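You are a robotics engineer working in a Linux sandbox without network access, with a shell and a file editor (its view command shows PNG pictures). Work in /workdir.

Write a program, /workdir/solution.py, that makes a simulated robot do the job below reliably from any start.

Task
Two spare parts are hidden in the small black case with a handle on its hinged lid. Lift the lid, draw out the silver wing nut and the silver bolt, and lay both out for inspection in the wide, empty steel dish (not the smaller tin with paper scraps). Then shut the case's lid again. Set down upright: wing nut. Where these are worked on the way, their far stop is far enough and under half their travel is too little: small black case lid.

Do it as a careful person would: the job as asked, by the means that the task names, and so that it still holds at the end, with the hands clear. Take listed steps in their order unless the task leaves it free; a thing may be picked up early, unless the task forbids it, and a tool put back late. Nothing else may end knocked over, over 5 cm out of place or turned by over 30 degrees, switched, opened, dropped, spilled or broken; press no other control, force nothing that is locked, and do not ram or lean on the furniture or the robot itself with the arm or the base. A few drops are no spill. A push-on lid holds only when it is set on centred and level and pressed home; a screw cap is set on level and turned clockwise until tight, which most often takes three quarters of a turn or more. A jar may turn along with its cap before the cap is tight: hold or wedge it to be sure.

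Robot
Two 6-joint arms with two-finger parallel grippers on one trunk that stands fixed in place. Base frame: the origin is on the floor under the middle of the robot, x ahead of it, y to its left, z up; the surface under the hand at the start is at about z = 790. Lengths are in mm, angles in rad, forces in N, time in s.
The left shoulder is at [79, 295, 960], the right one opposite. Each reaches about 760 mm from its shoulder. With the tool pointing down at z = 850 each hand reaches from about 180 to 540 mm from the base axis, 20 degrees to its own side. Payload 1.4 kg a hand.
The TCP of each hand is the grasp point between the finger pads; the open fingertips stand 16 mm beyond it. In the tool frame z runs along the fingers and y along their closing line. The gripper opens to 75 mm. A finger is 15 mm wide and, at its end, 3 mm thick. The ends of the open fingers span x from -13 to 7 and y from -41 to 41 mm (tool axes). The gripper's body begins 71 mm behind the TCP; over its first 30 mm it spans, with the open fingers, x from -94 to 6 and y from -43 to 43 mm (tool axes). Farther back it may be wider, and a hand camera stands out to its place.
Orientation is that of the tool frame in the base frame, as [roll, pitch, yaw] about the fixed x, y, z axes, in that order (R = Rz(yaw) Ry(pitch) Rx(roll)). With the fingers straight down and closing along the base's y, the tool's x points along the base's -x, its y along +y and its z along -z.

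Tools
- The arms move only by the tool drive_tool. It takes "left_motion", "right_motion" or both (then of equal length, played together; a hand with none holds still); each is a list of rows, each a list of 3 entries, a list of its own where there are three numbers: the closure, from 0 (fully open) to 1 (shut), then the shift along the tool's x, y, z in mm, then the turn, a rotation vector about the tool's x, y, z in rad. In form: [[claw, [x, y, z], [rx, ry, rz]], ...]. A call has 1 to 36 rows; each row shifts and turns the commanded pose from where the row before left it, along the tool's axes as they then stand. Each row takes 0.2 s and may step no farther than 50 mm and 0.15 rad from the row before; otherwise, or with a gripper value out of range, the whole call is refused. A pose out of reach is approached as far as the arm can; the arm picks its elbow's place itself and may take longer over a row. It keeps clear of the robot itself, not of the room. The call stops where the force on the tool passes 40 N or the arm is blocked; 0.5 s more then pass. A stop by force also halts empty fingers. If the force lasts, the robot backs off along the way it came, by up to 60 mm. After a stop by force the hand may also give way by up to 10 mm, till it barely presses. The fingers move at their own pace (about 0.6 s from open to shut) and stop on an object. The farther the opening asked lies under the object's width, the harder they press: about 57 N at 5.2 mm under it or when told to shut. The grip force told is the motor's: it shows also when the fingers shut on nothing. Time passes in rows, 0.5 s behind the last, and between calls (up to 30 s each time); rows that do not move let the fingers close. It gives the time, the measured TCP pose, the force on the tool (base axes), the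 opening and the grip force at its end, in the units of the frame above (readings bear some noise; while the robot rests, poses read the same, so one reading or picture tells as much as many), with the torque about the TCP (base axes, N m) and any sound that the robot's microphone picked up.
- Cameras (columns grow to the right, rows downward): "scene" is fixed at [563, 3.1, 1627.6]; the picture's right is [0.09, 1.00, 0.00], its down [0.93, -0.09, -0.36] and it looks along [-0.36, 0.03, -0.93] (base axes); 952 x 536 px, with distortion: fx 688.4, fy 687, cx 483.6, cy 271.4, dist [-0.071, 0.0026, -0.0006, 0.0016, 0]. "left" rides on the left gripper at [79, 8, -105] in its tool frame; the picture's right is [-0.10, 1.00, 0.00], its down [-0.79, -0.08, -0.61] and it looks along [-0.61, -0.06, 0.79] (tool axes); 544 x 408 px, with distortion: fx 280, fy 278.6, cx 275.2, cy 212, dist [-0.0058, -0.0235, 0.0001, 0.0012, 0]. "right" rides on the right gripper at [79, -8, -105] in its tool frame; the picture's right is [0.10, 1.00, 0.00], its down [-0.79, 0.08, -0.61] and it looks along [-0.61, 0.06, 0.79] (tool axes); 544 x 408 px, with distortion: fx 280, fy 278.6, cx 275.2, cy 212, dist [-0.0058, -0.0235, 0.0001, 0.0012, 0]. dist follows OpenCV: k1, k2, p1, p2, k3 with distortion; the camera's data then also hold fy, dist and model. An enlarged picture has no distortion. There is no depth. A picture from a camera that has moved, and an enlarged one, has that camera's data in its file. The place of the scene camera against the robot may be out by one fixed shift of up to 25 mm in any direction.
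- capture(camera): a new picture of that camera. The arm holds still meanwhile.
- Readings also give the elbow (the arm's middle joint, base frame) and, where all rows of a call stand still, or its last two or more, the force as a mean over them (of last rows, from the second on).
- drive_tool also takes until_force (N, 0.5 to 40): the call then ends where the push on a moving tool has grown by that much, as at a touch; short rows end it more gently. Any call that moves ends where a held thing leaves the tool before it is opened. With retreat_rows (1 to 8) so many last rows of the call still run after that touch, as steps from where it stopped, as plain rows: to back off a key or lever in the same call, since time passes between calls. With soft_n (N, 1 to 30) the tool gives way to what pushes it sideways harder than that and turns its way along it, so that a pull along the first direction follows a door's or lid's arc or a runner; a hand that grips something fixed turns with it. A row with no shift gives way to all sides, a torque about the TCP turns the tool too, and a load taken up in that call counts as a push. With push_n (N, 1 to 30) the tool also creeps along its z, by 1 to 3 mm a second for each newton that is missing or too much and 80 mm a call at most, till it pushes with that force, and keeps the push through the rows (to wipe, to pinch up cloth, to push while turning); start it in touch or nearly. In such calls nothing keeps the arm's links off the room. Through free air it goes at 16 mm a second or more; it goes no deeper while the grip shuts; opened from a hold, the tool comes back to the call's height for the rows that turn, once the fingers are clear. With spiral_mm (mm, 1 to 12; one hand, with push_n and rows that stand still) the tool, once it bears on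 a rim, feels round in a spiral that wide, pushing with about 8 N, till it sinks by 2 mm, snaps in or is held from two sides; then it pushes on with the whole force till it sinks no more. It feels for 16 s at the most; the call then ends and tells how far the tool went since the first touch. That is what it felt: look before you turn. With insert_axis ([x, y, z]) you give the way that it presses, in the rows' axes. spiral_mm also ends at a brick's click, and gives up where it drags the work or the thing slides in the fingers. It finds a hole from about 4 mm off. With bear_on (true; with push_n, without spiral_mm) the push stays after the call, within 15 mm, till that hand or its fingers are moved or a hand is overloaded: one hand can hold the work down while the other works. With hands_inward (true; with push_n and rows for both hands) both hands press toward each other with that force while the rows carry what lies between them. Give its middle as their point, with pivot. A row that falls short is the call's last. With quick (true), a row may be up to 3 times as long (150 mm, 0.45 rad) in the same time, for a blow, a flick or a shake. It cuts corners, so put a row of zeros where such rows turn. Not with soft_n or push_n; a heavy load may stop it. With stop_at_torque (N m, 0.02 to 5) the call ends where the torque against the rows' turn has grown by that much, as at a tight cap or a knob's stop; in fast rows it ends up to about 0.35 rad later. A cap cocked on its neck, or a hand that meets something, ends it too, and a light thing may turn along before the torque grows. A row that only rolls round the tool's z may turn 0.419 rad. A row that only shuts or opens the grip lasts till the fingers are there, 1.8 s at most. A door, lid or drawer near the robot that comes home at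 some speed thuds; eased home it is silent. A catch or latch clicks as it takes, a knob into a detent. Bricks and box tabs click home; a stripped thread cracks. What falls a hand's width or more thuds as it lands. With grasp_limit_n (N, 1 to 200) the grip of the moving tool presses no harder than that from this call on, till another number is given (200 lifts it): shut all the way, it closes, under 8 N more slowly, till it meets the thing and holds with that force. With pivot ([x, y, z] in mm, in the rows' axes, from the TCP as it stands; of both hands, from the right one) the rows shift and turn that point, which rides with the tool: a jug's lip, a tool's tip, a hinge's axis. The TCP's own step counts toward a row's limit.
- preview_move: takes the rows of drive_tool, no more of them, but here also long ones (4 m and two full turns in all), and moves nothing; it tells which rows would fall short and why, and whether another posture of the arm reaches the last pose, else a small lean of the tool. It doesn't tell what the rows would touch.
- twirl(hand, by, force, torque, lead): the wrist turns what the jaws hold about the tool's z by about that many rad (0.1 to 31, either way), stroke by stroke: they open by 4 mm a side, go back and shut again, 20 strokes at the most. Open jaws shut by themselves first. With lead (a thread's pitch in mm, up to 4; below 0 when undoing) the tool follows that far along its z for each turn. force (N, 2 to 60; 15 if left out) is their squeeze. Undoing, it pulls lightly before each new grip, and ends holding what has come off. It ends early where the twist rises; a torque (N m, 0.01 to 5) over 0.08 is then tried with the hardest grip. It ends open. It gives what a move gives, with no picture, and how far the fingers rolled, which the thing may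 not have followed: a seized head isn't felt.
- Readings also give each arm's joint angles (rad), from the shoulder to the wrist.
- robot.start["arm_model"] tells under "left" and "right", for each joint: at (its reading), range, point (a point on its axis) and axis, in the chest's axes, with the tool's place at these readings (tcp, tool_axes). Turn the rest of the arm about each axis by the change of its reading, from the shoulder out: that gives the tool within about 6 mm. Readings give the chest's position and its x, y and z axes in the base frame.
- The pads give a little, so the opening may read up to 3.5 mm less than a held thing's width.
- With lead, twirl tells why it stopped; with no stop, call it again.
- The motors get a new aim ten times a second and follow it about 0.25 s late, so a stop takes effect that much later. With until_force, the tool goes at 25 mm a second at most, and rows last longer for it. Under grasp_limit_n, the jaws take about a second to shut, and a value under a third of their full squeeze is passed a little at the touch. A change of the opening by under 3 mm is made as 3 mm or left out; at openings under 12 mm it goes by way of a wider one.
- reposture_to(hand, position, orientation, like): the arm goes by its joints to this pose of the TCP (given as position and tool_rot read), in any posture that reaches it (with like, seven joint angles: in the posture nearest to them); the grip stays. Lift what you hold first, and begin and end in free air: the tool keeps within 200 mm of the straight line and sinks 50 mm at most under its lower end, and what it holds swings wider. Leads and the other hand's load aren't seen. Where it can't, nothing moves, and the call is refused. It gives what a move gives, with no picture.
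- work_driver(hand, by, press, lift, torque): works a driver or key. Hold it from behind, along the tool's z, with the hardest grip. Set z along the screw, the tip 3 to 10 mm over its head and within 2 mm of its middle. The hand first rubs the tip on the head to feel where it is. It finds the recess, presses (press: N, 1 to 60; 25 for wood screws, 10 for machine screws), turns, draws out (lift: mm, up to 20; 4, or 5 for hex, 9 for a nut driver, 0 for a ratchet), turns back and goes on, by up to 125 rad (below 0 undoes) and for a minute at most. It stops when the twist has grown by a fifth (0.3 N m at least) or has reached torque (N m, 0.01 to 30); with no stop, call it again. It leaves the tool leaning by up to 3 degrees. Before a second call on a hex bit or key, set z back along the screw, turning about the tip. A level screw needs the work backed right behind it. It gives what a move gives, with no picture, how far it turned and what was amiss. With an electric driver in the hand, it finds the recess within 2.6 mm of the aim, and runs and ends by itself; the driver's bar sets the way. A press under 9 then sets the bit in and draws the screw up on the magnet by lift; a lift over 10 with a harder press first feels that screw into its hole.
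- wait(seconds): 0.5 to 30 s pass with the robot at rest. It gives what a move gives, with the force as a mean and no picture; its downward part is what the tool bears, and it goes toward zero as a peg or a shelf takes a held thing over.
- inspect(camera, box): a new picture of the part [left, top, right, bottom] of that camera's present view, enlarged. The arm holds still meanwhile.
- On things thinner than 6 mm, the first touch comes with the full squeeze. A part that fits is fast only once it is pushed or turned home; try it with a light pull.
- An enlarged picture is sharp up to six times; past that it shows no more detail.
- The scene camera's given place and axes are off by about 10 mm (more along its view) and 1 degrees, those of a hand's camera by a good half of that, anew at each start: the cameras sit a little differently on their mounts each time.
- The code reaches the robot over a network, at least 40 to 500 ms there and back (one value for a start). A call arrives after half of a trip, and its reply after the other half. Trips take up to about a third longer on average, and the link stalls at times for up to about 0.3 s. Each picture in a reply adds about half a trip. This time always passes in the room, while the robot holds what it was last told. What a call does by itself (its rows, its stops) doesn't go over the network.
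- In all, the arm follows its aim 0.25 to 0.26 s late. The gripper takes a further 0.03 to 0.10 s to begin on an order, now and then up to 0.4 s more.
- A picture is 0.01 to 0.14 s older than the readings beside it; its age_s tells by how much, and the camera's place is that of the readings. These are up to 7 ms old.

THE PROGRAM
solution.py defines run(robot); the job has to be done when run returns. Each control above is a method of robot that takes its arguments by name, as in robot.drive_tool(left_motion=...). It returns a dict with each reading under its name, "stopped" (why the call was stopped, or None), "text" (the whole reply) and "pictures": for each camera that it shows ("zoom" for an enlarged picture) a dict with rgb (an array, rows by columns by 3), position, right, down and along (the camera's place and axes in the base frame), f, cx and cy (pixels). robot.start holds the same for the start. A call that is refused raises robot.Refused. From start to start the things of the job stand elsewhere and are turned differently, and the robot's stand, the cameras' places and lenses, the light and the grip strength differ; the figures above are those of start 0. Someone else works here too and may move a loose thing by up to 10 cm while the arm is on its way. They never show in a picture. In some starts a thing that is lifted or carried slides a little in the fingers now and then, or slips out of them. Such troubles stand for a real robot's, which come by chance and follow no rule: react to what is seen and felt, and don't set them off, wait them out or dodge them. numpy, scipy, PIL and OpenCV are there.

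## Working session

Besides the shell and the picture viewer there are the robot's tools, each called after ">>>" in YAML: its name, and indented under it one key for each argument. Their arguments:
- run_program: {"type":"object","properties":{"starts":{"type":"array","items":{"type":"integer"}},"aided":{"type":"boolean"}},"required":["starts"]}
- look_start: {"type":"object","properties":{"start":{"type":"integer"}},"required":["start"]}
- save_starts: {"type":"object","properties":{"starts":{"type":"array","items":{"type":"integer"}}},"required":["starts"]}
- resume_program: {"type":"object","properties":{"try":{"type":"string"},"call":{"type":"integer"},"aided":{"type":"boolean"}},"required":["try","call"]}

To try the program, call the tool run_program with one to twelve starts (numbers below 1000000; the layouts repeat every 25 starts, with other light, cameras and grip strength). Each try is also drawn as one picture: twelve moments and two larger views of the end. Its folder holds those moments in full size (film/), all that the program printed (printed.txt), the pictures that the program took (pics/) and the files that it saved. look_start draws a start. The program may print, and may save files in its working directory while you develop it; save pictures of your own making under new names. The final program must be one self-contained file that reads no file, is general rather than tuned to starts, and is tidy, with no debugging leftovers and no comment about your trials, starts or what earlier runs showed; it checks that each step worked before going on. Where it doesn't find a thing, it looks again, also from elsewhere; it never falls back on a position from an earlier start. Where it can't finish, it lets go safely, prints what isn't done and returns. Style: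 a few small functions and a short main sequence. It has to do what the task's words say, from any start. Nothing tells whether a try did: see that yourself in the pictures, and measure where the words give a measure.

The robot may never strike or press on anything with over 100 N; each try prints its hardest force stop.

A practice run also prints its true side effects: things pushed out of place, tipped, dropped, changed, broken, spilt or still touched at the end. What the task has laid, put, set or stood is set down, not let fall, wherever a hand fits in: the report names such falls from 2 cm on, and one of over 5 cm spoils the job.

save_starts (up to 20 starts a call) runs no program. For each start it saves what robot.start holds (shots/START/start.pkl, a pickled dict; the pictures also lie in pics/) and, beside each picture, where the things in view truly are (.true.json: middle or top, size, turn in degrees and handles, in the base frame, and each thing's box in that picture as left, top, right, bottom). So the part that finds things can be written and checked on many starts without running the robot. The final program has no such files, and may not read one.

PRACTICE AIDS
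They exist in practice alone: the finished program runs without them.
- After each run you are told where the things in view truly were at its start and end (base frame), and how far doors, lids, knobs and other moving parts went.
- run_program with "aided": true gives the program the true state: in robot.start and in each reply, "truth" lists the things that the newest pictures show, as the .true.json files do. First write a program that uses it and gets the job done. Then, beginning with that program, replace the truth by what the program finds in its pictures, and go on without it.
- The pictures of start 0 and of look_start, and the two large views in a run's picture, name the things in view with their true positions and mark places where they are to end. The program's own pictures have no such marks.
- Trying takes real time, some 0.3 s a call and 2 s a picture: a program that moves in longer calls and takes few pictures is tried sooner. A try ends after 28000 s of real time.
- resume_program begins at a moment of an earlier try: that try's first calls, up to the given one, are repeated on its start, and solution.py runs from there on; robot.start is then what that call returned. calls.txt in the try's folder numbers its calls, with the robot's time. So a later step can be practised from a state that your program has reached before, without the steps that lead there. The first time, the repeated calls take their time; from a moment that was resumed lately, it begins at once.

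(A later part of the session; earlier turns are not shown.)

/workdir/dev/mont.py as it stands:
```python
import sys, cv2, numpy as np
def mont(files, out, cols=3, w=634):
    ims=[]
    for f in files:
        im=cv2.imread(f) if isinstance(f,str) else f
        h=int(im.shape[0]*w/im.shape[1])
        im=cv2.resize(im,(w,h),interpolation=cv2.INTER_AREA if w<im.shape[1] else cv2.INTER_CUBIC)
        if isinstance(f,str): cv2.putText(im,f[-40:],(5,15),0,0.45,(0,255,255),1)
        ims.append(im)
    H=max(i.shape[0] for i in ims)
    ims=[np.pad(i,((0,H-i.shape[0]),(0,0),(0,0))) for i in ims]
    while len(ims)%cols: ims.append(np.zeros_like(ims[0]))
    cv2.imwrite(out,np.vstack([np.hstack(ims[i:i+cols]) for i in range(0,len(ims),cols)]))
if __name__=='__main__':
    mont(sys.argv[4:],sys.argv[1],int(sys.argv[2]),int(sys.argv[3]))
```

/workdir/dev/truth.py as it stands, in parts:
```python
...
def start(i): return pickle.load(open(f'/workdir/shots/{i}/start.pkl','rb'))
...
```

View /workdir/dev/m.png

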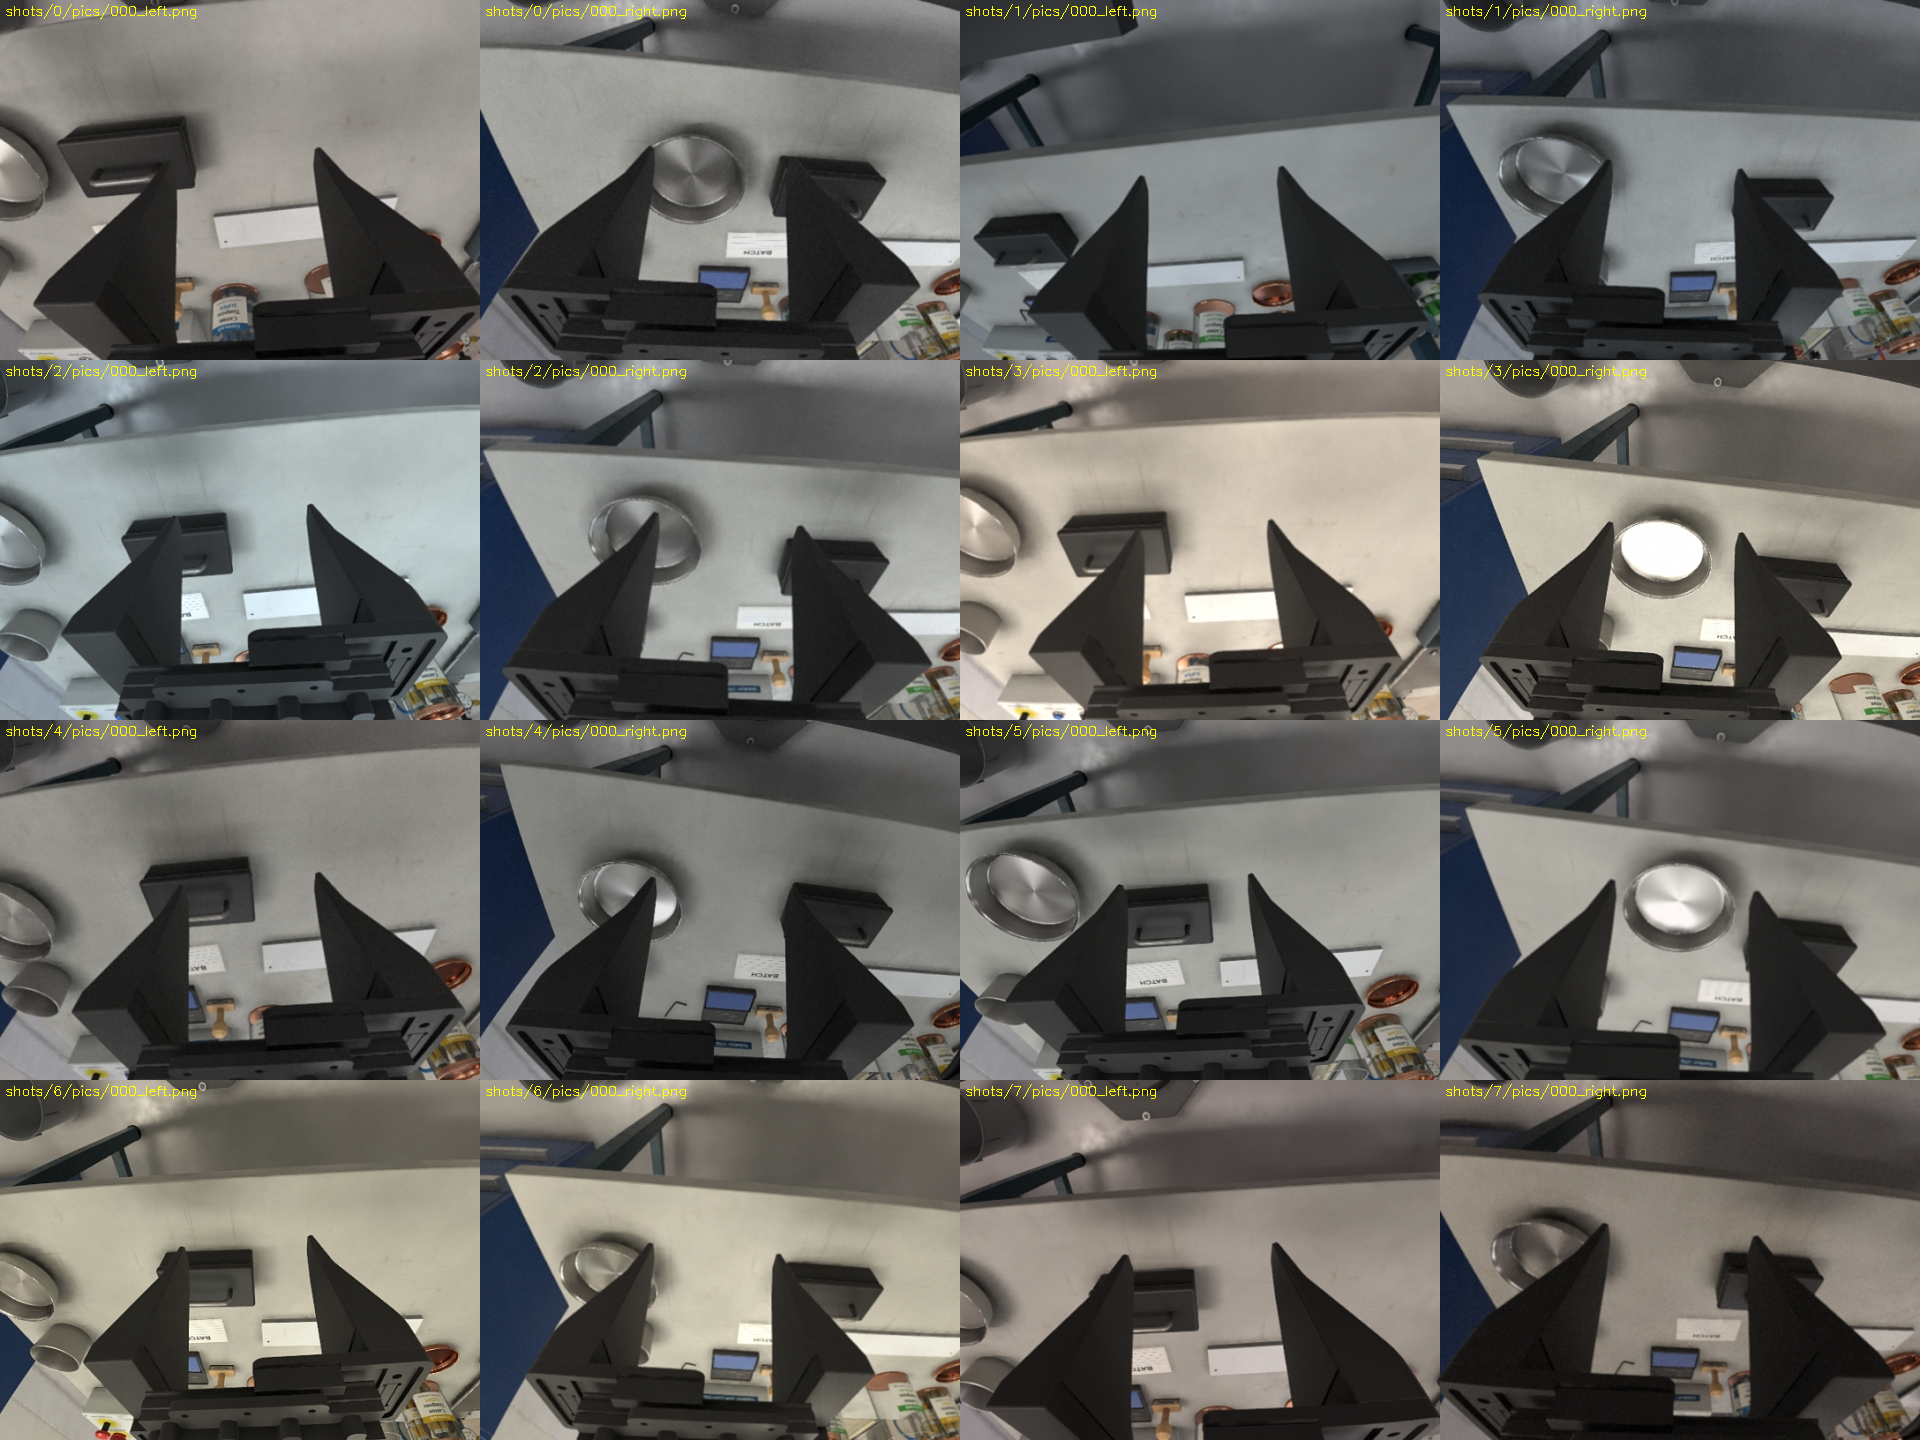

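```bash
cd /workdir; cat > dev/kin.py <<'E'
import numpy as np
from scipy.spatial.transform import Rotation as Rot
from scipy.optimize import least_squares
def fk(model,q,chest=np.array([0,0,960.]),pts=False):
    R=np.eye(3); t=np.zeros(3); out=[]
    for a,p,q0,qi in zip(model['axis'],model['point'],model['at'],q):
        a=np.array(a,float); p=np.array(p,float)
        out.append(R@p+t+chest)
        if not a.any(): continue
        Ri=Rot.from_rotvec(a/np.linalg.norm(a)*(qi-q0)).as_matrix()
        t=t+R@(p-Ri@p); R=R@Ri
    P=R@np.array(model['tcp'])+t+chest; T=R@np.array(model['tool_axes']).T
    return (P,T,out) if pts else (P,T)
def ik(model,P,T,q0=None):
    lo,hi=np.array(model['range']).T; idx=[0,1,3,4,5,6]
    q=np.array(model['at'] if q0 is None else q0,float)
    def res(x):
        q[idx]=x; p,R=fk(model,q)
        return np.r_[p-P,200*Rot.from_matrix(R@T.T).as_rotvec()]
    r=least_squares(res,np.clip(q[idx],lo[idx]+1e-3,hi[idx]-1e-3),bounds=(lo[idx],hi[idx]))
    q[idx]=r.x
    return q,np.linalg.norm(r.fun)
DOWN=np.diag([-1.,1,-1])
def ori(yaw,pitch=0):
    return Rot.from_euler('y',pitch,degrees=True).as_matrix()@Rot.from_euler('z',yaw,degrees=True).as_matrix()@DOWN
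if __name__=='__main__':
    from truth import *
    s=start(0); np.set_printoptions(precision=2,suppress=True)
    for side in ['left','right']:
        m=s['arm_model'][side]
        print(fk(m,m['at']))
        for P in [(350,100,868),(450,150,868),(540,150,860),(440,100,860)]:
            for yaw in (-90,90):
                o=[]
                for pitch in (-60,-45,-30,0,15,30,45,60):
                    q,e=ik(m,np.array(P,float),ori(yaw,pitch)); o.append('%d:%.0f'%(pitch,e))
                print(side,P,yaw,o)
E
cd dev; python3 kin.py; python3 -c "
import cv2
im=cv2.imread('/workdir/shots/3/pics/000_left.png'); im=(255*(im/255.)**0.6).astype('uint8'); cv2.imwrite('m.png',cv2.resize(im,None,fx=2.5,fy=2.5,interpolation=cv2.INTER_CUBIC))"
```

```text
(array([324.1, 228.3, 996.3]), array([[-1.  , -0.  ,  0.01],
       [-0.  ,  1.  ,  0.01],
       [-0.01,  0.01, -1.  ]]))
left (350, 100, 868) -90 ['-60:0', '-45:0', '-30:0', '0:0', '15:0', '30:8', '45:47', '60:86']
left (350, 100, 868) 90 ['-60:0', '-45:10', '-30:12', '0:1', '15:0', '30:0', '45:35', '60:73']
left (450, 150, 868) -90 ['-60:0', '-45:0', '-30:0', '0:0', '15:1', '30:42', '45:84', '60:126']
left (450, 150, 868) 90 ['-60:0', '-45:0', '-30:0', '0:0', '15:0', '30:32', '45:74', '60:115']
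left (540, 150, 860) -90 ['-60:0', '-45:0', '-30:0', '0:1', '15:41', '30:82', '45:124', '60:166']
left (540, 150, 860) 90 ['-60:0', '-45:0', '-30:0', '0:0', '15:28', '30:70', '45:111', '60:152']
left (440, 100, 860) -90 ['-60:0', '-45:0', '-30:0', '0:0', '15:4', '30:43', '45:84', '60:124']
left (440, 100, 860) 90 ['-60:0', '-45:0', '-30:0', '0:0', '15:0', '30:29', '45:69', '60:109']
(array([262. , -71.3, 996.7]), array([[-1.  , -0.  , -0.  ],
       [-0.  ,  1.  ,  0.01],
       [ 0.  ,  0.01, -1.  ]]))
right (350, 100, 868) -90 ['-60:43', '-45:65', '-30:75', '0:66', '15:54', '30:54', '45:71', '60:96']
right (350, 100, 868) 90 ['-60:0', '-45:0', '-30:0', '0:10', '15:35', '30:61', '45:88', '60:116']
right (450, 150, 868) -90 ['-60:25', '-45:47', '-30:59', '0:66', '15:80', '30:101', '45:126', '60:152']
right (450, 150, 868) 90 ['-60:0', '-45:2', '-30:23', '0:72', '15:98', '30:124', '45:151', '60:176']
right (540, 150, 860) -90 ['-60:8', '-45:28', '-30:40', '0:83', '15:111', '30:139', '45:166', '60:194']
right (540, 150, 860) 90 ['-60:7', '-45:28', '-30:52', '0:107', '15:136', '30:165', '45:194', '60:221']
right (440, 100, 860) -90 ['-60:20', '-45:40', '-30:51', '0:46', '15:53', '30:74', '45:101', '60:131']
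right (440, 100, 860) 90 ['-60:0', '-45:0', '-30:0', '0:43', '15:70', '30:98', '45:127', '60:156']
```

View /workdir/dev/m.png

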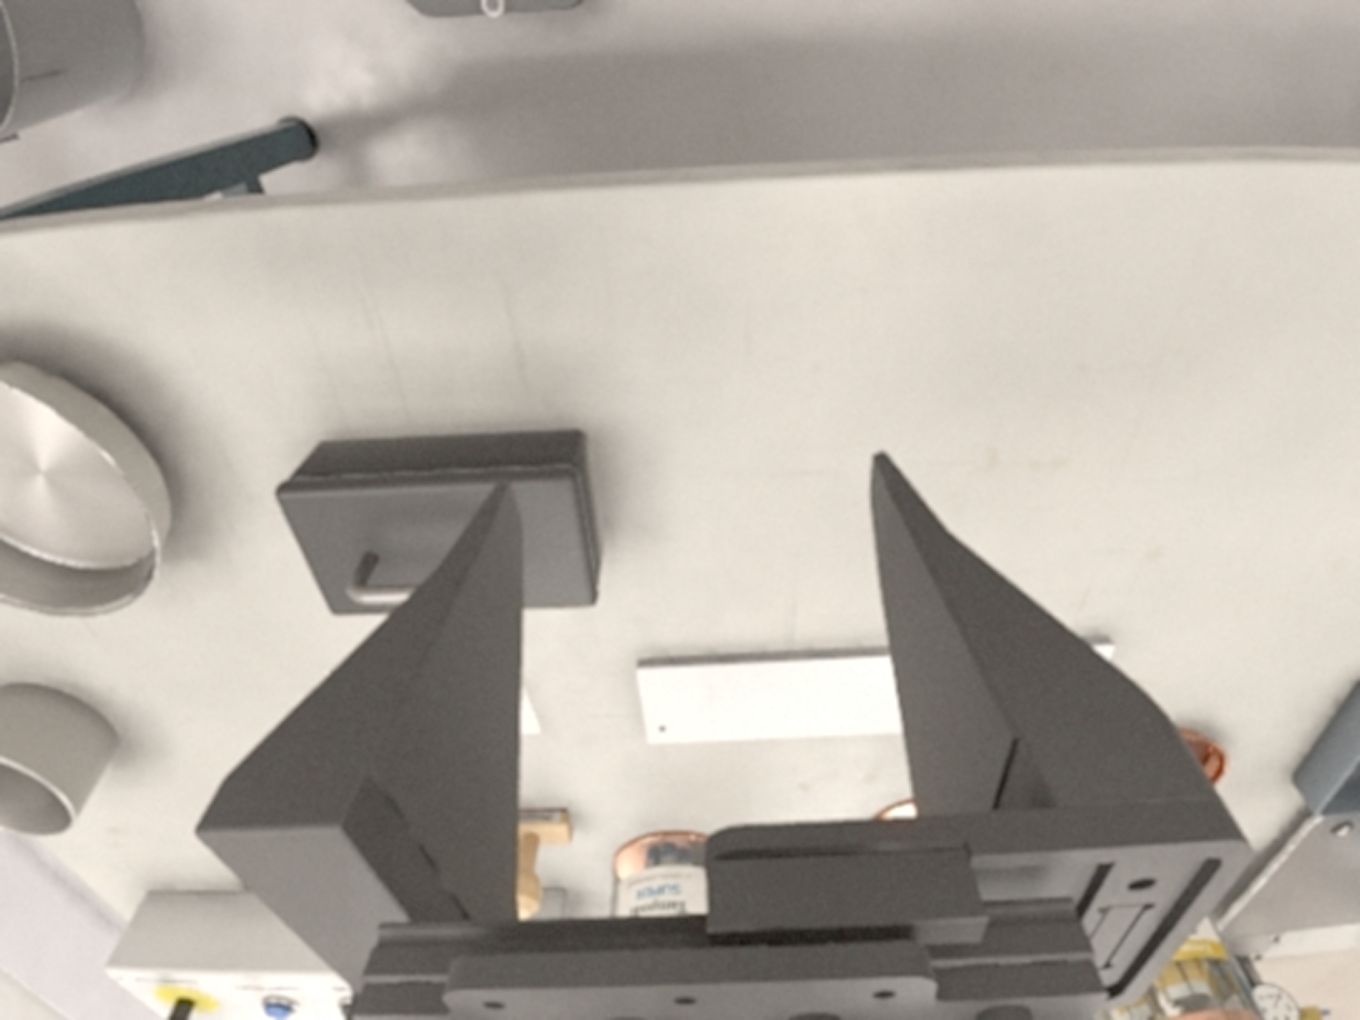

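```bash
cd /workdir; cat > dev/lib0.py <<'E'
import numpy as np, cv2, pickle, json
from scipy.spatial.transform import Rotation as Rot
np.set_printoptions(precision=2,suppress=True,linewidth=160)
DOWN=np.diag([-1.,1,-1])
def rot(ax,deg): return Rot.from_euler(ax,deg,degrees=True).as_matrix()
def ori(yaw,pitch=0): return rot('y',pitch)@rot('z',yaw)@DOWN
def pose(r,s): return np.array(r[s+'_position'],float),Rot.from_euler('xyz',r[s+'_tool_rot']).as_matrix()
LOG=[]
def things(r):
    t=r.get('truth') or []
    if isinstance(t,dict): t=t['things']
    return {x['name']:x for x in t}
class Arm:
    def __init__(s,robot,side):
        s.robot=robot; s.side=side; s.r=robot.start; s.p,s.R=pose(s.r,side); s.claw=0.
    def rows(s,wps,step=30,turn=0.12):
        rows=[]; p,R=s.p,s.R
        for P,T in wps:
            rv=Rot.from_matrix(R.T@T).as_rotvec()
            n=int(max(1,np.ceil(np.linalg.norm(P-p)/step),np.ceil(np.linalg.norm(rv)/turn)))
            d=(P-p)/n
            for i in range(n):
                rows.append([s.claw,(R.T@d).tolist(),(rv/n).tolist()]); R=R@Rot.from_rotvec(rv/n).as_matrix()
            p=np.array(P,float)
        return rows,p,R
    def go(s,P=None,T=None,claw=None,step=30,wps=None,tag='',**kw):
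        if claw is not None: s.claw=claw
        if wps is None: wps=[(s.p if P is None else np.array(P,float),s.R if T is None else T)]
        rows,p,R=s.rows(wps,step)
        for i in range(0,len(rows),36):
            r=s.robot.drive_tool(**{s.side+'_motion':rows[i:i+36]},**kw)
            if r['stopped']: break
        s.r=r; s.p,s.R=p,R
        mp,mR=pose(r,s.side)
        print(tag,s.side,'cmd',p,'err',mp-p,'rot',np.degrees(Rot.from_matrix(mR@R.T).as_rotvec()),'F',r[s.side+'_force'],'open',r[s.side+'_opening'],'gf',r[s.side+'_gripper_force'],'stop',r['stopped'],'t',r['clock'],list(r.get('pictures',{})))
        if r['stopped']: print(r['text']); s.p,s.R=mp,mR
        return r
E
cat dev/lib0.py > solution.py; cat >> solution.py <<'E'
def run(robot):
    T=things(robot.start); h=np.array(T['small black case lid']['handles'][0])
    L=Arm(robot,'left'); Rr=Arm(robot,'right')
    r=Rr.go((250,-330,1000))
    print(r['text']); print(r.keys())
    for i in range(3): Rr.go()
    Rr.go(Rr.p+[0,0,-2]);Rr.go(Rr.p+[0,0,-2]);Rr.go(Rr.p+[0,0,2]);Rr.go(Rr.p+[2,0,0]);Rr.go(Rr.p+[0,2,0])
    L.go(h+[-30,0,80],ori(0))
    r=robot.capture(camera='left'); print(r['text']); print(r.get('truth'))
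    robot.inspect(camera='left',box=[136,50,408,254])
    L.go(h+[0,0,80],ori(-90))
    robot.capture(camera='left')
    L.go(h+[-50,0,50],ori(-90,-45),claw=0.6)
    robot.capture(camera='left')
    robot.capture(camera='scene')
    L.go(claw=1)
    robot.capture(camera='left')
E
```

```text
(no output)
```

>>> run_program:
  starts: [0]
  aided: true

```text
start 0: the program ran to its end; ended at 24 s after 19 calls; force stops 0; side effects: none; picture: runs/002_start0/film.png
truly, at the start (base frame, mm): small black case lid middle [401.0, 100.0, 835.0], turned to -0.0 degrees (shut 0.0, open 100.0); screw dish top [397.0, -94.0, 804.0], turned -150.0 degrees; steel parts dish middle [397.0, -94.0, 811.0], turned -150.0 degrees; small black case middle [400.0, 100.0, 808.0], turned -90.0 degrees; short white plate middle [565.0, 330.0, 795.0], turned 1.0 degrees; batch card middle [565.0, 40.0, 791.0], turned -87.0 degrees; liner paper wad middle [560.0, -241.0, 801.0]; scrap tin middle [580.0, -250.0, 820.0], turned -90.0 degrees; liner paper wad middle [578.0, -270.0, 803.0]; rubber stamp middle [710.0, 80.0, 829.0], turned -90.0 degrees
truly, at the end (base frame, mm): small black case lid middle [401.0, 100.0, 835.0], turned to -0.0 degrees (shut 0.0, open 100.0); screw dish top [397.0, -94.0, 804.0], turned -150.0 degrees; small black case middle [400.0, 100.0, 808.0], turned -90.0 degrees; steel parts dish middle [397.0, -94.0, 811.0], turned -150.0 degrees; batch card middle [565.0, 40.0, 791.0], turned -87.0 degrees; short white plate middle [565.0, 330.0, 795.0], turned 1.0 degrees; rubber stamp middle [710.0, 80.0, 829.0], turned -90.0 degrees; liner paper wad middle [560.0, -241.0, 801.0]; ink pad middle [710.0, -20.0, 798.0], turned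 -90.0 degrees; liner paper wad middle [578.0, -270.0, 803.0]; scrap tin middle [580.0, -250.0, 820.0], turned -90.0 degrees; tampon bundle middle [764.0, 184.0, 849.0], turned 50.0 degrees; copper lid middle [790.0, 190.0, 928.0], turned -78.0 degrees; clear jar middle [790.0, 190.0, 861.0], turned -78.0 degrees
truly, parts that move: small black case lid turns from 0 (shut) to 100 (open) degrees: -0 at the start, -0 to -0 on the way, -0 at the end
 err [-0.7  1.8  0.6] rot [ 0.09 -0.17  0.09] F [-6.6, 5.2, -1.8] open 75.0 gf 0.0 stop None t 13.3 []
taken
[{'name': 'small black case lid', 'centre': [401.0, 100.0, 835.0], 'handles': [[400.0, 100.0, 868.0]], 'moves': 'turns', 'axis': [0.0, 1.0, 0.0], 'pivot': [441.0, 100.0, 826.0], 'now': -0.0, 'shut_open': [0.0, 100.0]}, {'name': 'screw dish', 'top': [397.0, -94.0, 804.0], 'size': [94.0, 94.0], 'yaw': -150.0}, {'name': 'small black case', 'centre': [400.0, 100.0, 808.0], 'size': [140.0, 80.0, 36.0], 'yaw': -90.0, 'tilt': 0, 'foot_top_z': [790.0, 826.0]}, {'name': 'steel parts dish', 'centre': [397.0, -94.0, 811.0], 'size': [150.0, 146.0, 42.0], 'yaw': -150.0, 'tilt': 0, 'foot_top_z': [790.0, 832.0]}, {'name': 'batch card', 'centre': [565.0, 40.0, 791.0], 'size': [127.0, 76.0, 2.0], 'yaw': -87.0, 'tilt': 0, 'foot_top_z': [790.0, 792.0]}, {'name': 'short white plate', 'centre': [565.0, 330.0, 795.0], 'size': [78.0, 300.0, 10.0], 'yaw': 1.0, 'tilt': 0, 'foot_top_z': [790.0, 800.0]}, {'name': 'rubber stamp', 'centre': [710.0, 80.0, 829.0], 'size': [62.0, 32.0, 78.0], 'yaw': -90.0, 'tilt': 0, 'foot_top_z': [790.0, 868.0], 'handles': [[710.0, 80.0, 851.0]]}, {'name': 'ink pad', 'centre': [710.0, -20.0, 798.0], 'size': [110.0, 144.0, 16.0], 'yaw': -90.0, 'tilt': 0, 'foot_top_z': [790.0, 806.0]}, {'name': 'liner paper wad', 'centre':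 [560.0, -241.0, 801.0], 'corners': [[569.0, -246.0, 801.0], [565.0, -231.0, 797.0], [544.0, -238.0, 796.0], [549.0, -244.0, 798.0]], 'top_z': 811.0}, {'name': 'liner paper wad', 'centre': [578.0, -270.0, 803.0], 'corners': [[591.0, -268.0, 796.0], [579.0, -259.0, 809.0], [568.0, -273.0, 805.0], [573.0, -284.0, 801.0]], 'top_z': 814.0}, {'name': 'scrap tin', 'centre': [580.0, -250.0, 820.0], 'size': [100.0, 98.0, 60.0], 'yaw': -90.0, 'tilt': 0, 'foot_top_z': [790.0, 850.0]}, {'name': 'tampon bundle', 'centre': [764.0, 184.0, 849.0], 'size': [44.0, 44.0, 110.0], 'yaw': 50.0, 'tilt': 0, 'foot_top_z': [794.0, 904.0]}, {'name': 'clear jar', 'centre': [790.0, 190.0, 861.0], 'size': [109.0, 109.0, 142.0], 'yaw': -78.0, 'tilt': 0, 'foot_top_z': [790.0, 932.0]}]
 left cmd [400. 100. 948.] err [ 0.1  2.8 -4.8] rot [0.51 0.49 0.41] F [4.7, -2.3, 0.5] open 75.0 gf 0.1 stop None t 18.2 []
 left cmd [350. 100. 918.] err [-0.3  0.2 -3.6] rot [ 0.4   0.73 -0.1 ] F [4.2, -5.1, -0.5] open 30.4 gf 0.1 stop None t 21.1 []
 left cmd [350. 100. 918.] err [-0.1  0.2 -3.8] rot [ 0.4   0.73 -0.1 ] F [1.5, -1.5, -0.5] open 0.0 gf 43.6 stop None t 23.6 []
```

```bash
cd /workdir; ls runs/002_start0 runs/002_start0/*/; grep -v "^\[{" runs/002_start0/printed.txt | cut -c1-400; cat runs/002_start0/calls.txt | cut -c1-200; python3 dev/mont.py dev/m.png 3 634 runs/002_start0/pics/*.png
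```

```text
runs/002_start0:
calls.txt
film
film.png
pics
printed.txt
solution.py

runs/002_start0/film/:
00_0s.png
01_0s.png
02_6s.png
03_6s.png
04_11s.png
05_11s.png
06_18s.png
07_18s.png
08_22s.png
09_22s.png
10_24s.png
11_24s.png

runs/002_start0/pics/:
000_left.json
000_left.png
000_right.json
000_right.png
000_scene.json
000_scene.png
013_left.json
013_left.png
014_zoom.json
014_zoom.png
017_left.json
017_left.png
019_left.json
019_left.png
020_scene.json
020_scene.png
022_left.json
022_left.png
 right cmd [ 250. -330. 1000.] err [1.4 0.5 2.1] rot [-0.64 -0.   -0.17] F [0.8, 0.4, 0.5] open 75.0 gf 0.0 stop None t 2.5 []
clock: 2.5
left_position: [324.3, 228.4, 996.4]
left_tool_rot: [3.135, 0.007, -3.14]
left_force: [0.3, -0.2, -0.8]
left_moment: [0.01, 0.02, 0.03]
left_opening: 75.0
left_gripper_force: 0.2
left_joint angles: [0.232, 0.164, 0.0, 1.581, 1.389, 1.578, 0.234]
left_elbow: [121.9, 285.1, 1219.9]
right_position: [251.4, -329.5, 1002.1]
right_tool_rot: [-3.138, -0.003, -3.141]
right_force: [0.8, 0.4, 0.5]
right_moment: [-0.08, -0.05, -0.04]
right_opening: 75.0
right_gripper_force: 0.0
right_joint angles: [-0.122, -0.127, 0.0, 1.857, 1.415, 1.574, -0.122]
right_elbow: [47.0, -297.9, 1222.0]
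right joints allow a turn about the tool's z of: [2.269, -2.094]
chest position: [0.1, -0.1, 959.8]
chest axes: [[1.0, 0.0, 0.0], [0.0, 1.0, 0.0], [0.0, 0.0, 1.0]]
dict_keys(['stopped', 'text', 'clock', 'left_position', 'left_tool_rot', 'left_force', 'left_moment', 'left_opening', 'left_gripper_force', 'left_joint angles', 'left_elbow', 'right_position', 'right_tool_rot', 'right_force', 'right_moment', 'right_opening', 'right_gripper_force', 'right_joint angles', 'right_elbow', "right joints allow a turn about the tool's z of", 'chest position', 'chest axes'
 right cmd [ 250. -330. 1000.] err [1.4 0.5 2.1] rot [-0.64 -0.   -0.17] F [2.1, -0.6, 0.4] open 75.0 gf 0.1 stop None t 3.7 []
 right cmd [ 250. -330. 1000.] err [1.4 0.5 2.1] rot [-0.64 -0.   -0.17] F [0.4, -0.1, 0.0] open 75.0 gf 0.1 stop None t 4.8 []
 right cmd [ 250. -330. 1000.] err [1.1 0.3 2.2] rot [-0.64  0.11 -0.11] F [1.0, 0.9, 0.8] open 75.0 gf 0.1 stop None t 6.0 []
 right cmd [ 250. -330.  998.] err [0.1 0.3 2. ] rot [-0.64  0.34 -0.11] F [2.9, 1.0, 2.1] open 75.0 gf 0.0 stop None t 7.0 []
 right cmd [ 250. -330.  996.] err [0.5 0.  1.6] rot [-0.64  0.34 -0.11] F [1.9, 0.7, 2.3] open 75.0 gf 0.1 stop None t 8.1 []
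 right cmd [ 250. -330.  998.] err [ 0.3  0.  -0.3] rot [-0.64  0.34 -0.11] F [-0.1, 1.3, -0.5] open 75.0 gf 0.0 stop None t 9.2 []
 right cmd [ 252. -330.  998.] err [-1.6  0.  -0.2] rot [-0.64  0.34 -0.11] F [-0.4, 1.9, -1.2] open 75.0 gf 0.0 stop None t 10.3 []
 right cmd [ 252. -328.  998.] err [-1.6 -1.1 -0.1] rot [-0.53  0.34  0.  ] F [-0.7, 0.2, -1.5] open 75.0 gf 0.1 stop None t 11.4 []
 left cmd [370. 100. 948.] err [-0.7  1.8  0.6] rot [ 0.09 -0.17  0.09] F [-6.6, 5.2, -1.8] open 75.0 gf 0.0 stop None t 13.3 []
taken
 left cmd [400. 100. 948.] err [ 0.1  2.8 -4.8] rot [0.51 0.49 0.41] F [4.7, -2.3, 0.5] open 75.0 gf 0.1 stop None t 18.2 []
 left cmd [350. 100. 918.] err [-0.3  0.2 -3.6] rot [ 0.4   0.73 -0.1 ] F [4.2, -5.1, -0.5] open 30.4 gf 0.1 stop None t 21.1 []
 left cmd [350. 100. 918.] err [-0.1  0.2 -3.8] rot [ 0.4   0.73 -0.1 ] F [1.5, -1.5, -0.5] open 0.0 gf 43.6 stop None t 23.6 []
1 2.5 s drive_tool
2 3.7 s drive_tool
3 4.8 s drive_tool
4 6.0 s drive_tool
5 7.0 s drive_tool
6 8.1 s drive_tool
7 9.2 s drive_tool
8 10.3 s drive_tool
9 11.4 s drive_tool
10 13.3 s drive_tool
11 13.7 s capture
12 14.4 s inspect
13 18.2 s drive_tool
14 18.6 s capture
15 21.1 s drive_tool
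16 21.6 s capture
17 22.2 s capture
18 23.6 s drive_tool
19 24.0 s capture
```

View /workdir/dev/m.png

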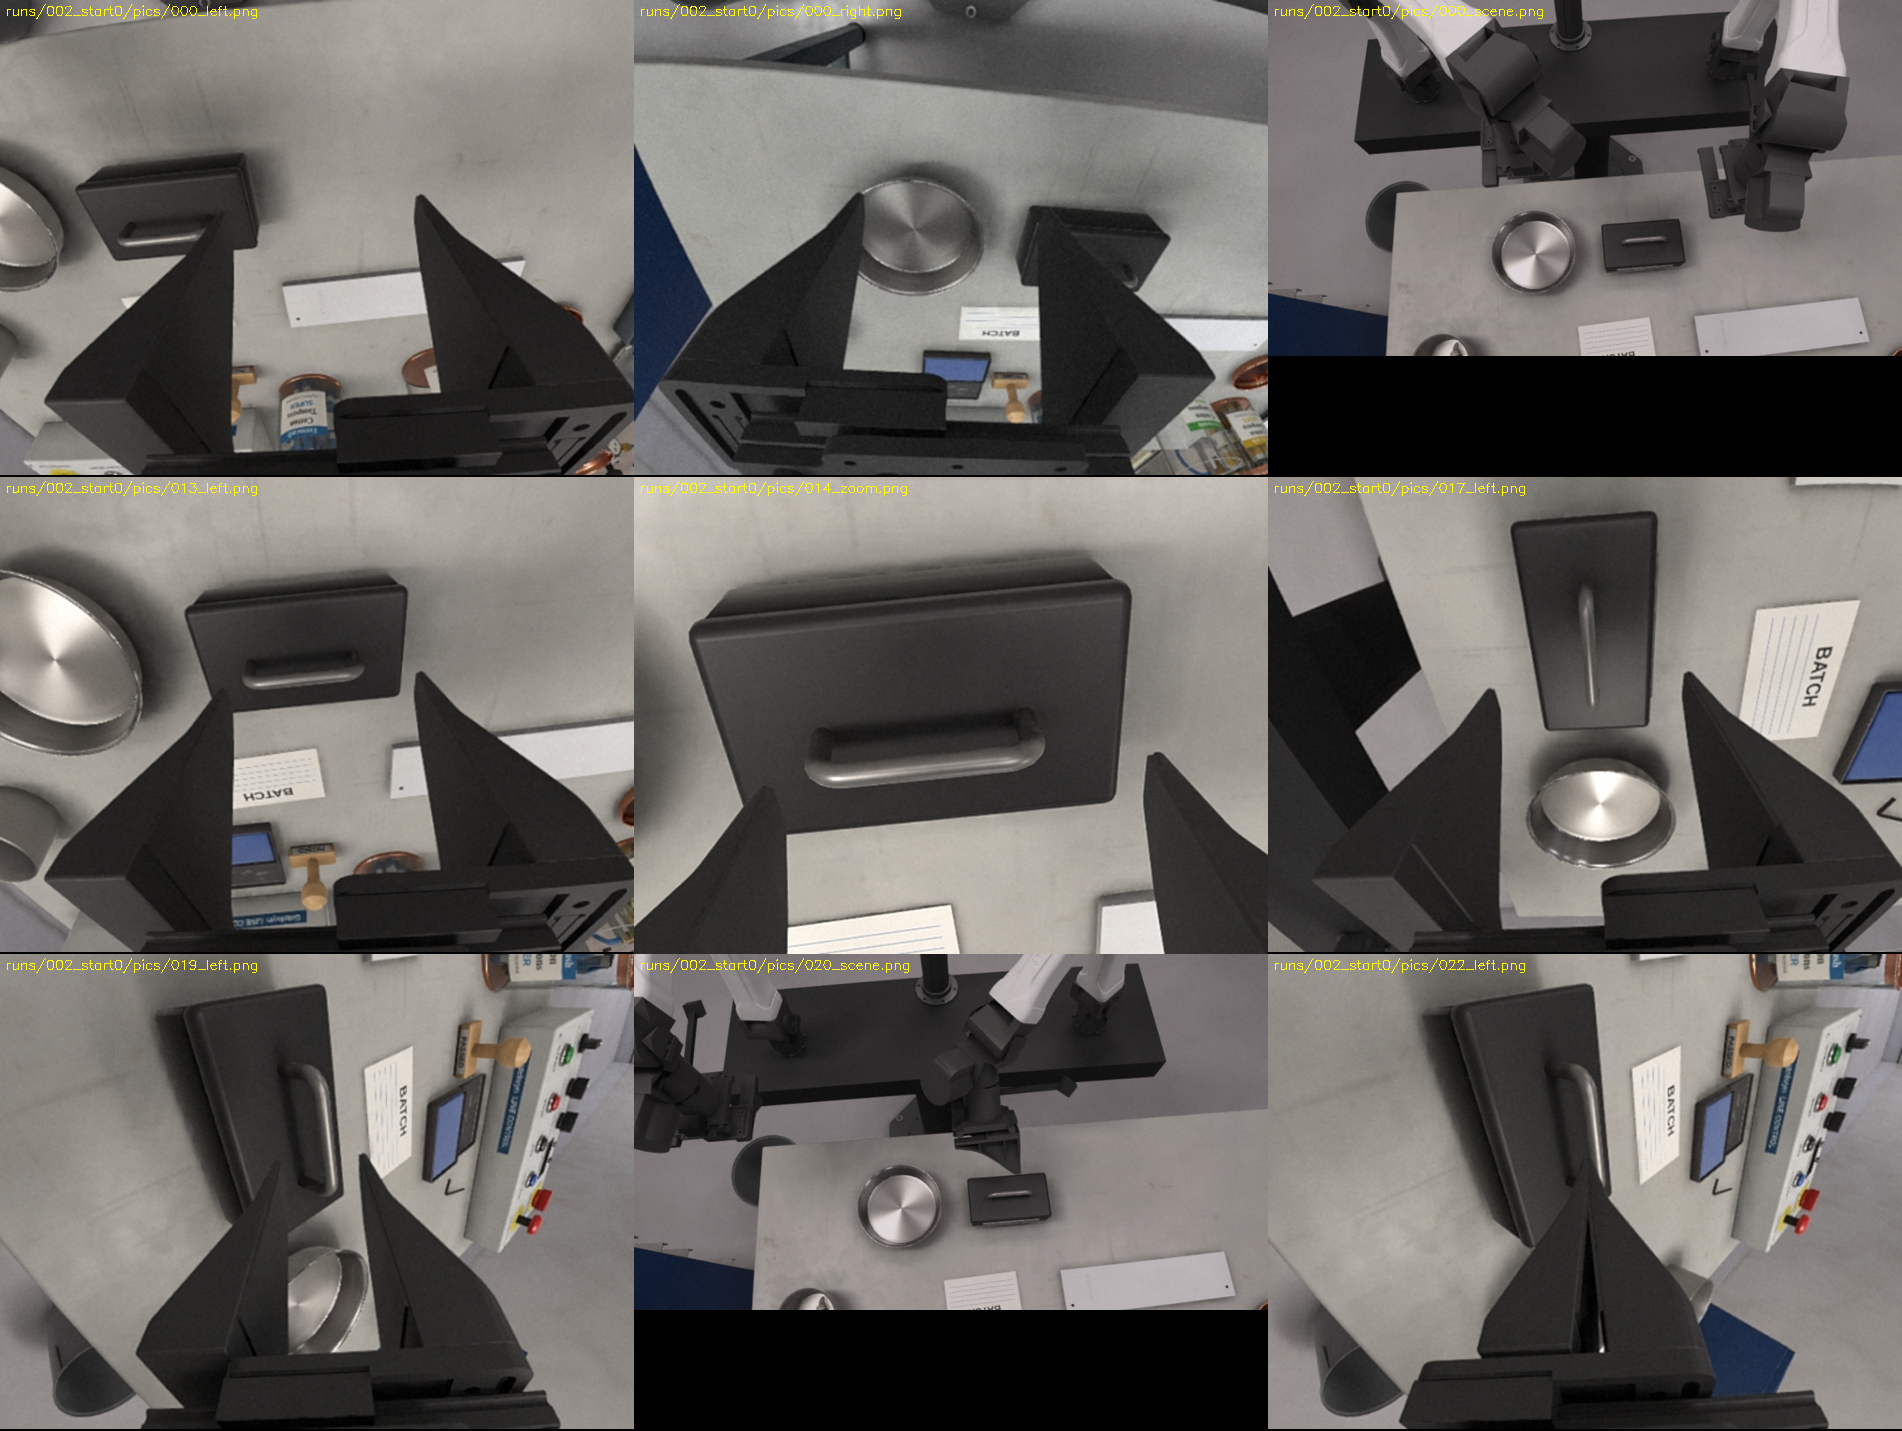

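```bash
cd /workdir; cat dev/lib0.py > solution.py; cat >> solution.py <<'E'
def lid(robot):
    r=robot.capture(camera='left'); T=things(r)
    print('   ',[(k,v.get('now'),v['centre']) for k,v in T.items() if 'case' in k])
    return T
def run(robot):
    T=things(robot.start); l=T['small black case lid']; h=np.array(l['handles'][0]); pv=np.array(l['pivot'])
    L=Arm(robot,'left'); Rr=Arm(robot,'right')
    r=Rr.go((250,-330,1000))
    T0=ori(-90,-35)
    L.go(h-T0[:,2]*60,T0,claw=0.5)
    L.go(h-T0[:,2]*3+[0,0,3],step=15)
    lid(robot)
    L.go(claw=1,grasp_limit_n=10); L.go(wps=[(L.p,L.R)]*4)
    lid(robot)
    def at(a):
        T=ori(-90,-35+a*0.45)
        return pv+rot('y',a)@(h-pv)-T[:,2]*3+[0,0,3],T
    L.go(wps=[at(a) for a in range(5,35,5)]); lid(robot)
    L.go(wps=[at(a) for a in range(35,65,5)]); lid(robot)
    L.go(claw=0.7); L.go(wps=[(L.p,L.R)]*4); lid(robot)
    L.go(claw=1); L.go(wps=[(L.p,L.R)]*4); lid(robot)
    L.go(wps=[at(a) for a in range(65,90,5)]); lid(robot)
    robot.capture(camera='scene')
    L.go(claw=0.75); L.go(wps=[(L.p,L.R)]*4); lid(robot)
    L.go(L.p+[10,0,90],step=10); lid(robot)
    L.go(h+[0,0,70],ori(0,-10),claw=0)
    T=lid(robot); print(T.get('wing nut'),T.get('bolt'),list(T))
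    robot.inspect(camera='left',box=[136,50,408,254])
    robot.capture(camera='scene')
E
```

```text
(no output)
```

>>> run_program:
  starts: [0]
  aided: true

```text
start 0: the program ran to its end; ended at 42 s after 29 calls; force stops 0; side effects: none; picture: runs/003_start0/film.png
truly, at the start (base frame, mm): small black case lid middle [401.0, 100.0, 835.0], turned to -0.0 degrees (shut 0.0, open 100.0); screw dish top [397.0, -94.0, 804.0], turned -150.0 degrees; steel parts dish middle [397.0, -94.0, 811.0], turned -150.0 degrees; small black case middle [400.0, 100.0, 808.0], turned -90.0 degrees; short white plate middle [565.0, 330.0, 795.0], turned 1.0 degrees; batch card middle [565.0, 40.0, 791.0], turned -87.0 degrees; liner paper wad middle [560.0, -241.0, 801.0]; scrap tin middle [580.0, -250.0, 820.0], turned -90.0 degrees; liner paper wad middle [578.0, -270.0, 803.0]; rubber stamp middle [710.0, 80.0, 829.0], turned -90.0 degrees
truly, at the end (base frame, mm): small black case lid middle [445.0, 92.0, 835.0], turned to -0.0 degrees (shut 0.0, open 100.0); screw dish top [397.0, -94.0, 804.0], turned -150.0 degrees; small black case middle [444.0, 92.0, 808.0], turned -88.0 degrees; batch card middle [565.0, 40.0, 791.0], turned -87.0 degrees; steel parts dish middle [397.0, -94.0, 811.0], turned -150.0 degrees; short white plate middle [565.0, 330.0, 795.0], turned 1.0 degrees; rubber stamp middle [710.0, 80.0, 829.0], turned -90.0 degrees; ink pad middle [710.0, -20.0, 798.0], turned -90.0 degrees; liner paper wad middle [560.0, -241.0, 801.0]; tampon bundle middle [764.0, 184.0, 849.0], turned 50.0 degrees; liner paper wad middle [578.0, -270.0, 803.0]; scrap tin middle [580.0, -250.0, 820.0], turned -90.0 degrees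; clear jar middle [790.0, 190.0, 861.0], turned -78.0 degrees; copper lid middle [790.0, 190.0, 928.0], turned -78.0 degrees; tampon bundle middle [798.0, 215.0, 849.0], turned -20.0 degrees; tampon bundle middle [808.0, 170.0, 849.0], turned -90.0 degrees
truly, parts that move: small black case lid turns from 0 (shut) to 100 (open) degrees: -0 at the start, -0 to 54.8 on the way, -0 at the end
] open 7.4 gf 18.9 stop None t 16.1 []
    [('small black case lid', 17.2, [414.0, 101.0, 847.0]), ('small black case', None, [410.0, 101.0, 809.0])]
 left cmd [456.46 100.   888.48] err [-4.46 -1.1  -0.68] rot [-0.06  0.    0.3 ] F [-9.0, 5.5, -2.0] open 7.4 gf 18.6 stop None t 18.8 []
    [('small black case lid', 29.2, [437.0, 97.0, 853.0]), ('small black case', None, [428.0, 97.0, 808.0])]
 left cmd [456.46 100.   888.48] err [-4.06 -1.2   0.22] rot [-0.06  0.    0.3 ] F [-5.2, 2.5, -2.3] open 22.4 gf 0.2 stop None t 20.6 []
 left cmd [456.46 100.   888.48] err [-3.96 -1.2   0.32] rot [-0.11 -0.11  0.41] F [-5.6, 2.2, -0.6] open 22.4 gf 0.4 stop None t 22.4 []
    [('small black case lid', 22.3, [434.0, 97.0, 849.0]), ('small black case', None, [428.0, 97.0, 808.0])]
 left cmd [456.46 100.   888.48] err [-3.66 -1.1   1.12] rot [-0.    0.    0.01] F [-3.9, 3.0, -0.3] open 7.6 gf 14.7 stop None t 25.1 []
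 left cmd [456.46 100.   888.48] err [-3.56 -1.1   1.12] rot [-0.    0.    0.01] F [-4.9, 2.8, 0.0] open 7.6 gf 13.5 stop None t 26.9 []
    [('small black case lid', 29.7, [438.0, 97.0, 854.0]), ('small black case', None, [428.0, 97.0, 808.0])]
 left cmd [479.44 100.   876.5 ] err [ 2.26 -4.1  13.7 ] rot [-0.68 -1.73  0.19] F [-10.8, 4.5, 1.5] open 7.6 gf 14.7 stop None t 29.4 []
    [('small black case lid', 42.1, [460.0, 93.0, 860.0]), ('small black case', None, [443.0, 93.0, 808.0])]
 left cmd [479.44 100.   876.5 ] err [ 2.36 -3.8  12.  ] rot [-0.68 -1.67  0.31] F [-4.6, 0.9, 1.0] open 18.4 gf 0.4 stop None t 31.9 []
 left cmd [479.44 100.   876.5 ] err [ 2.36 -3.6  11.8 ] rot [-0.57 -1.67  0.31] F [-3.9, 0.9, 2.3] open 18.4 gf 0.1 stop None t 33.6 []
    [('small black case lid', 35.8, [456.0, 93.0, 857.0]), ('small black case', None, [444.0, 93.0, 808.0])]
 left cmd [489.44 100.   966.5 ] err [ 10.76 -12.5  -70.9 ] rot [-2.79 -5.35  0.43] F [-9.2, 4.8, -3.0] open 18.4 gf 0.3 stop None t 35.8 []
    [('small black case lid', 54.8, [468.0, 93.0, 864.0]), ('small black case', None, [444.0, 92.0, 808.0])]
 left cmd [400. 100. 938.] err [ -9.3   2.  -78.4] rot [ 0.09  0.6  -0.08] F [1.7, -1.1, -0.9] open 74.8 gf 0.1 stop None t 40.1 []
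    [('small black case lid', -0.0, [445.0, 92.0, 835.0]), ('small black case', None, [444.0, 92.0, 808.0])]
None None ['small black case lid', 'screw dish', 'small black case', 'batch card', 'steel parts dish', 'short white plate', 'rubber stamp', 'ink pad', 'liner paper wad', 'scrap tin', 'clear jar', 'tampon bundle']
```

```bash
cd /workdir; cut -c1-250 runs/003_start0/printed.txt | head -12;  python3 dev/mont.py dev/m.png 4 480 $(ls runs/003_start0/pics/*.png | tail -n +4)
```

```text
 right cmd [ 250. -330. 1000.] err [1.4 0.5 2.1] rot [-0.64 -0.   -0.17] F [0.8, 0.4, 0.5] open 75.0 gf 0.0 stop None t 2.5 []
 left cmd [365.59 100.   917.15] err [-0.49 -0.6  -2.25] rot [-0.12  0.42  0.3 ] F [3.0, -4.1, 1.1] open 38.0 gf 0.0 stop None t 6.3 []
 left cmd [398.28 100.   873.46] err [-3.28 -0.4   3.94] rot [-0.11 -0.61  0.18] F [-3.1, 0.5, 1.1] open 38.0 gf 0.1 stop None t 8.0 []
    [('small black case lid', -0.0, [401.0, 100.0, 835.0]), ('small black case', None, [400.0, 100.0, 808.0])]
 left cmd [398.28 100.   873.46] err [-2.48 -0.1   1.94] rot [ 0.12 -0.39  0.3 ] F [-2.7, 1.7, 0.6] open 7.4 gf 18.8 stop None t 11.7 []
 left cmd [398.28 100.   873.46] err [-2.48 -0.1   1.94] rot [ 0.12 -0.39  0.3 ] F [-2.5, 1.7, 0.0] open 7.4 gf 18.6 stop None t 13.4 []
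    [('small black case lid', 1.3, [401.0, 100.0, 836.0]), ('small black case', None, [400.0, 100.0, 808.0])]
 left cmd [425.39 100.   888.66] err [-5.69  2.4  -3.76] rot [0.17 0.61 0.18] F [-7.1, 4.2, -1.6] open 7.4 gf 18.9 stop None t 16.1 []
    [('small black case lid', 17.2, [414.0, 101.0, 847.0]), ('small black case', None, [410.0, 101.0, 809.0])]
 left cmd [456.46 100.   888.48] err [-4.46 -1.1  -0.68] rot [-0.06  0.    0.3 ] F [-9.0, 5.5, -2.0] open 7.4 gf 18.6 stop None t 18.8 []
    [('small black case lid', 29.2, [437.0, 97.0, 853.0]), ('small black case', None, [428.0, 97.0, 808.0])]
 left cmd [456.46 100.   888.48] err [-4.06 -1.2   0.22] rot [-0.06  0.    0.3 ] F [-5.2, 2.5, -2.3] open 22.4 gf 0.2 stop None t 20.6 []
```

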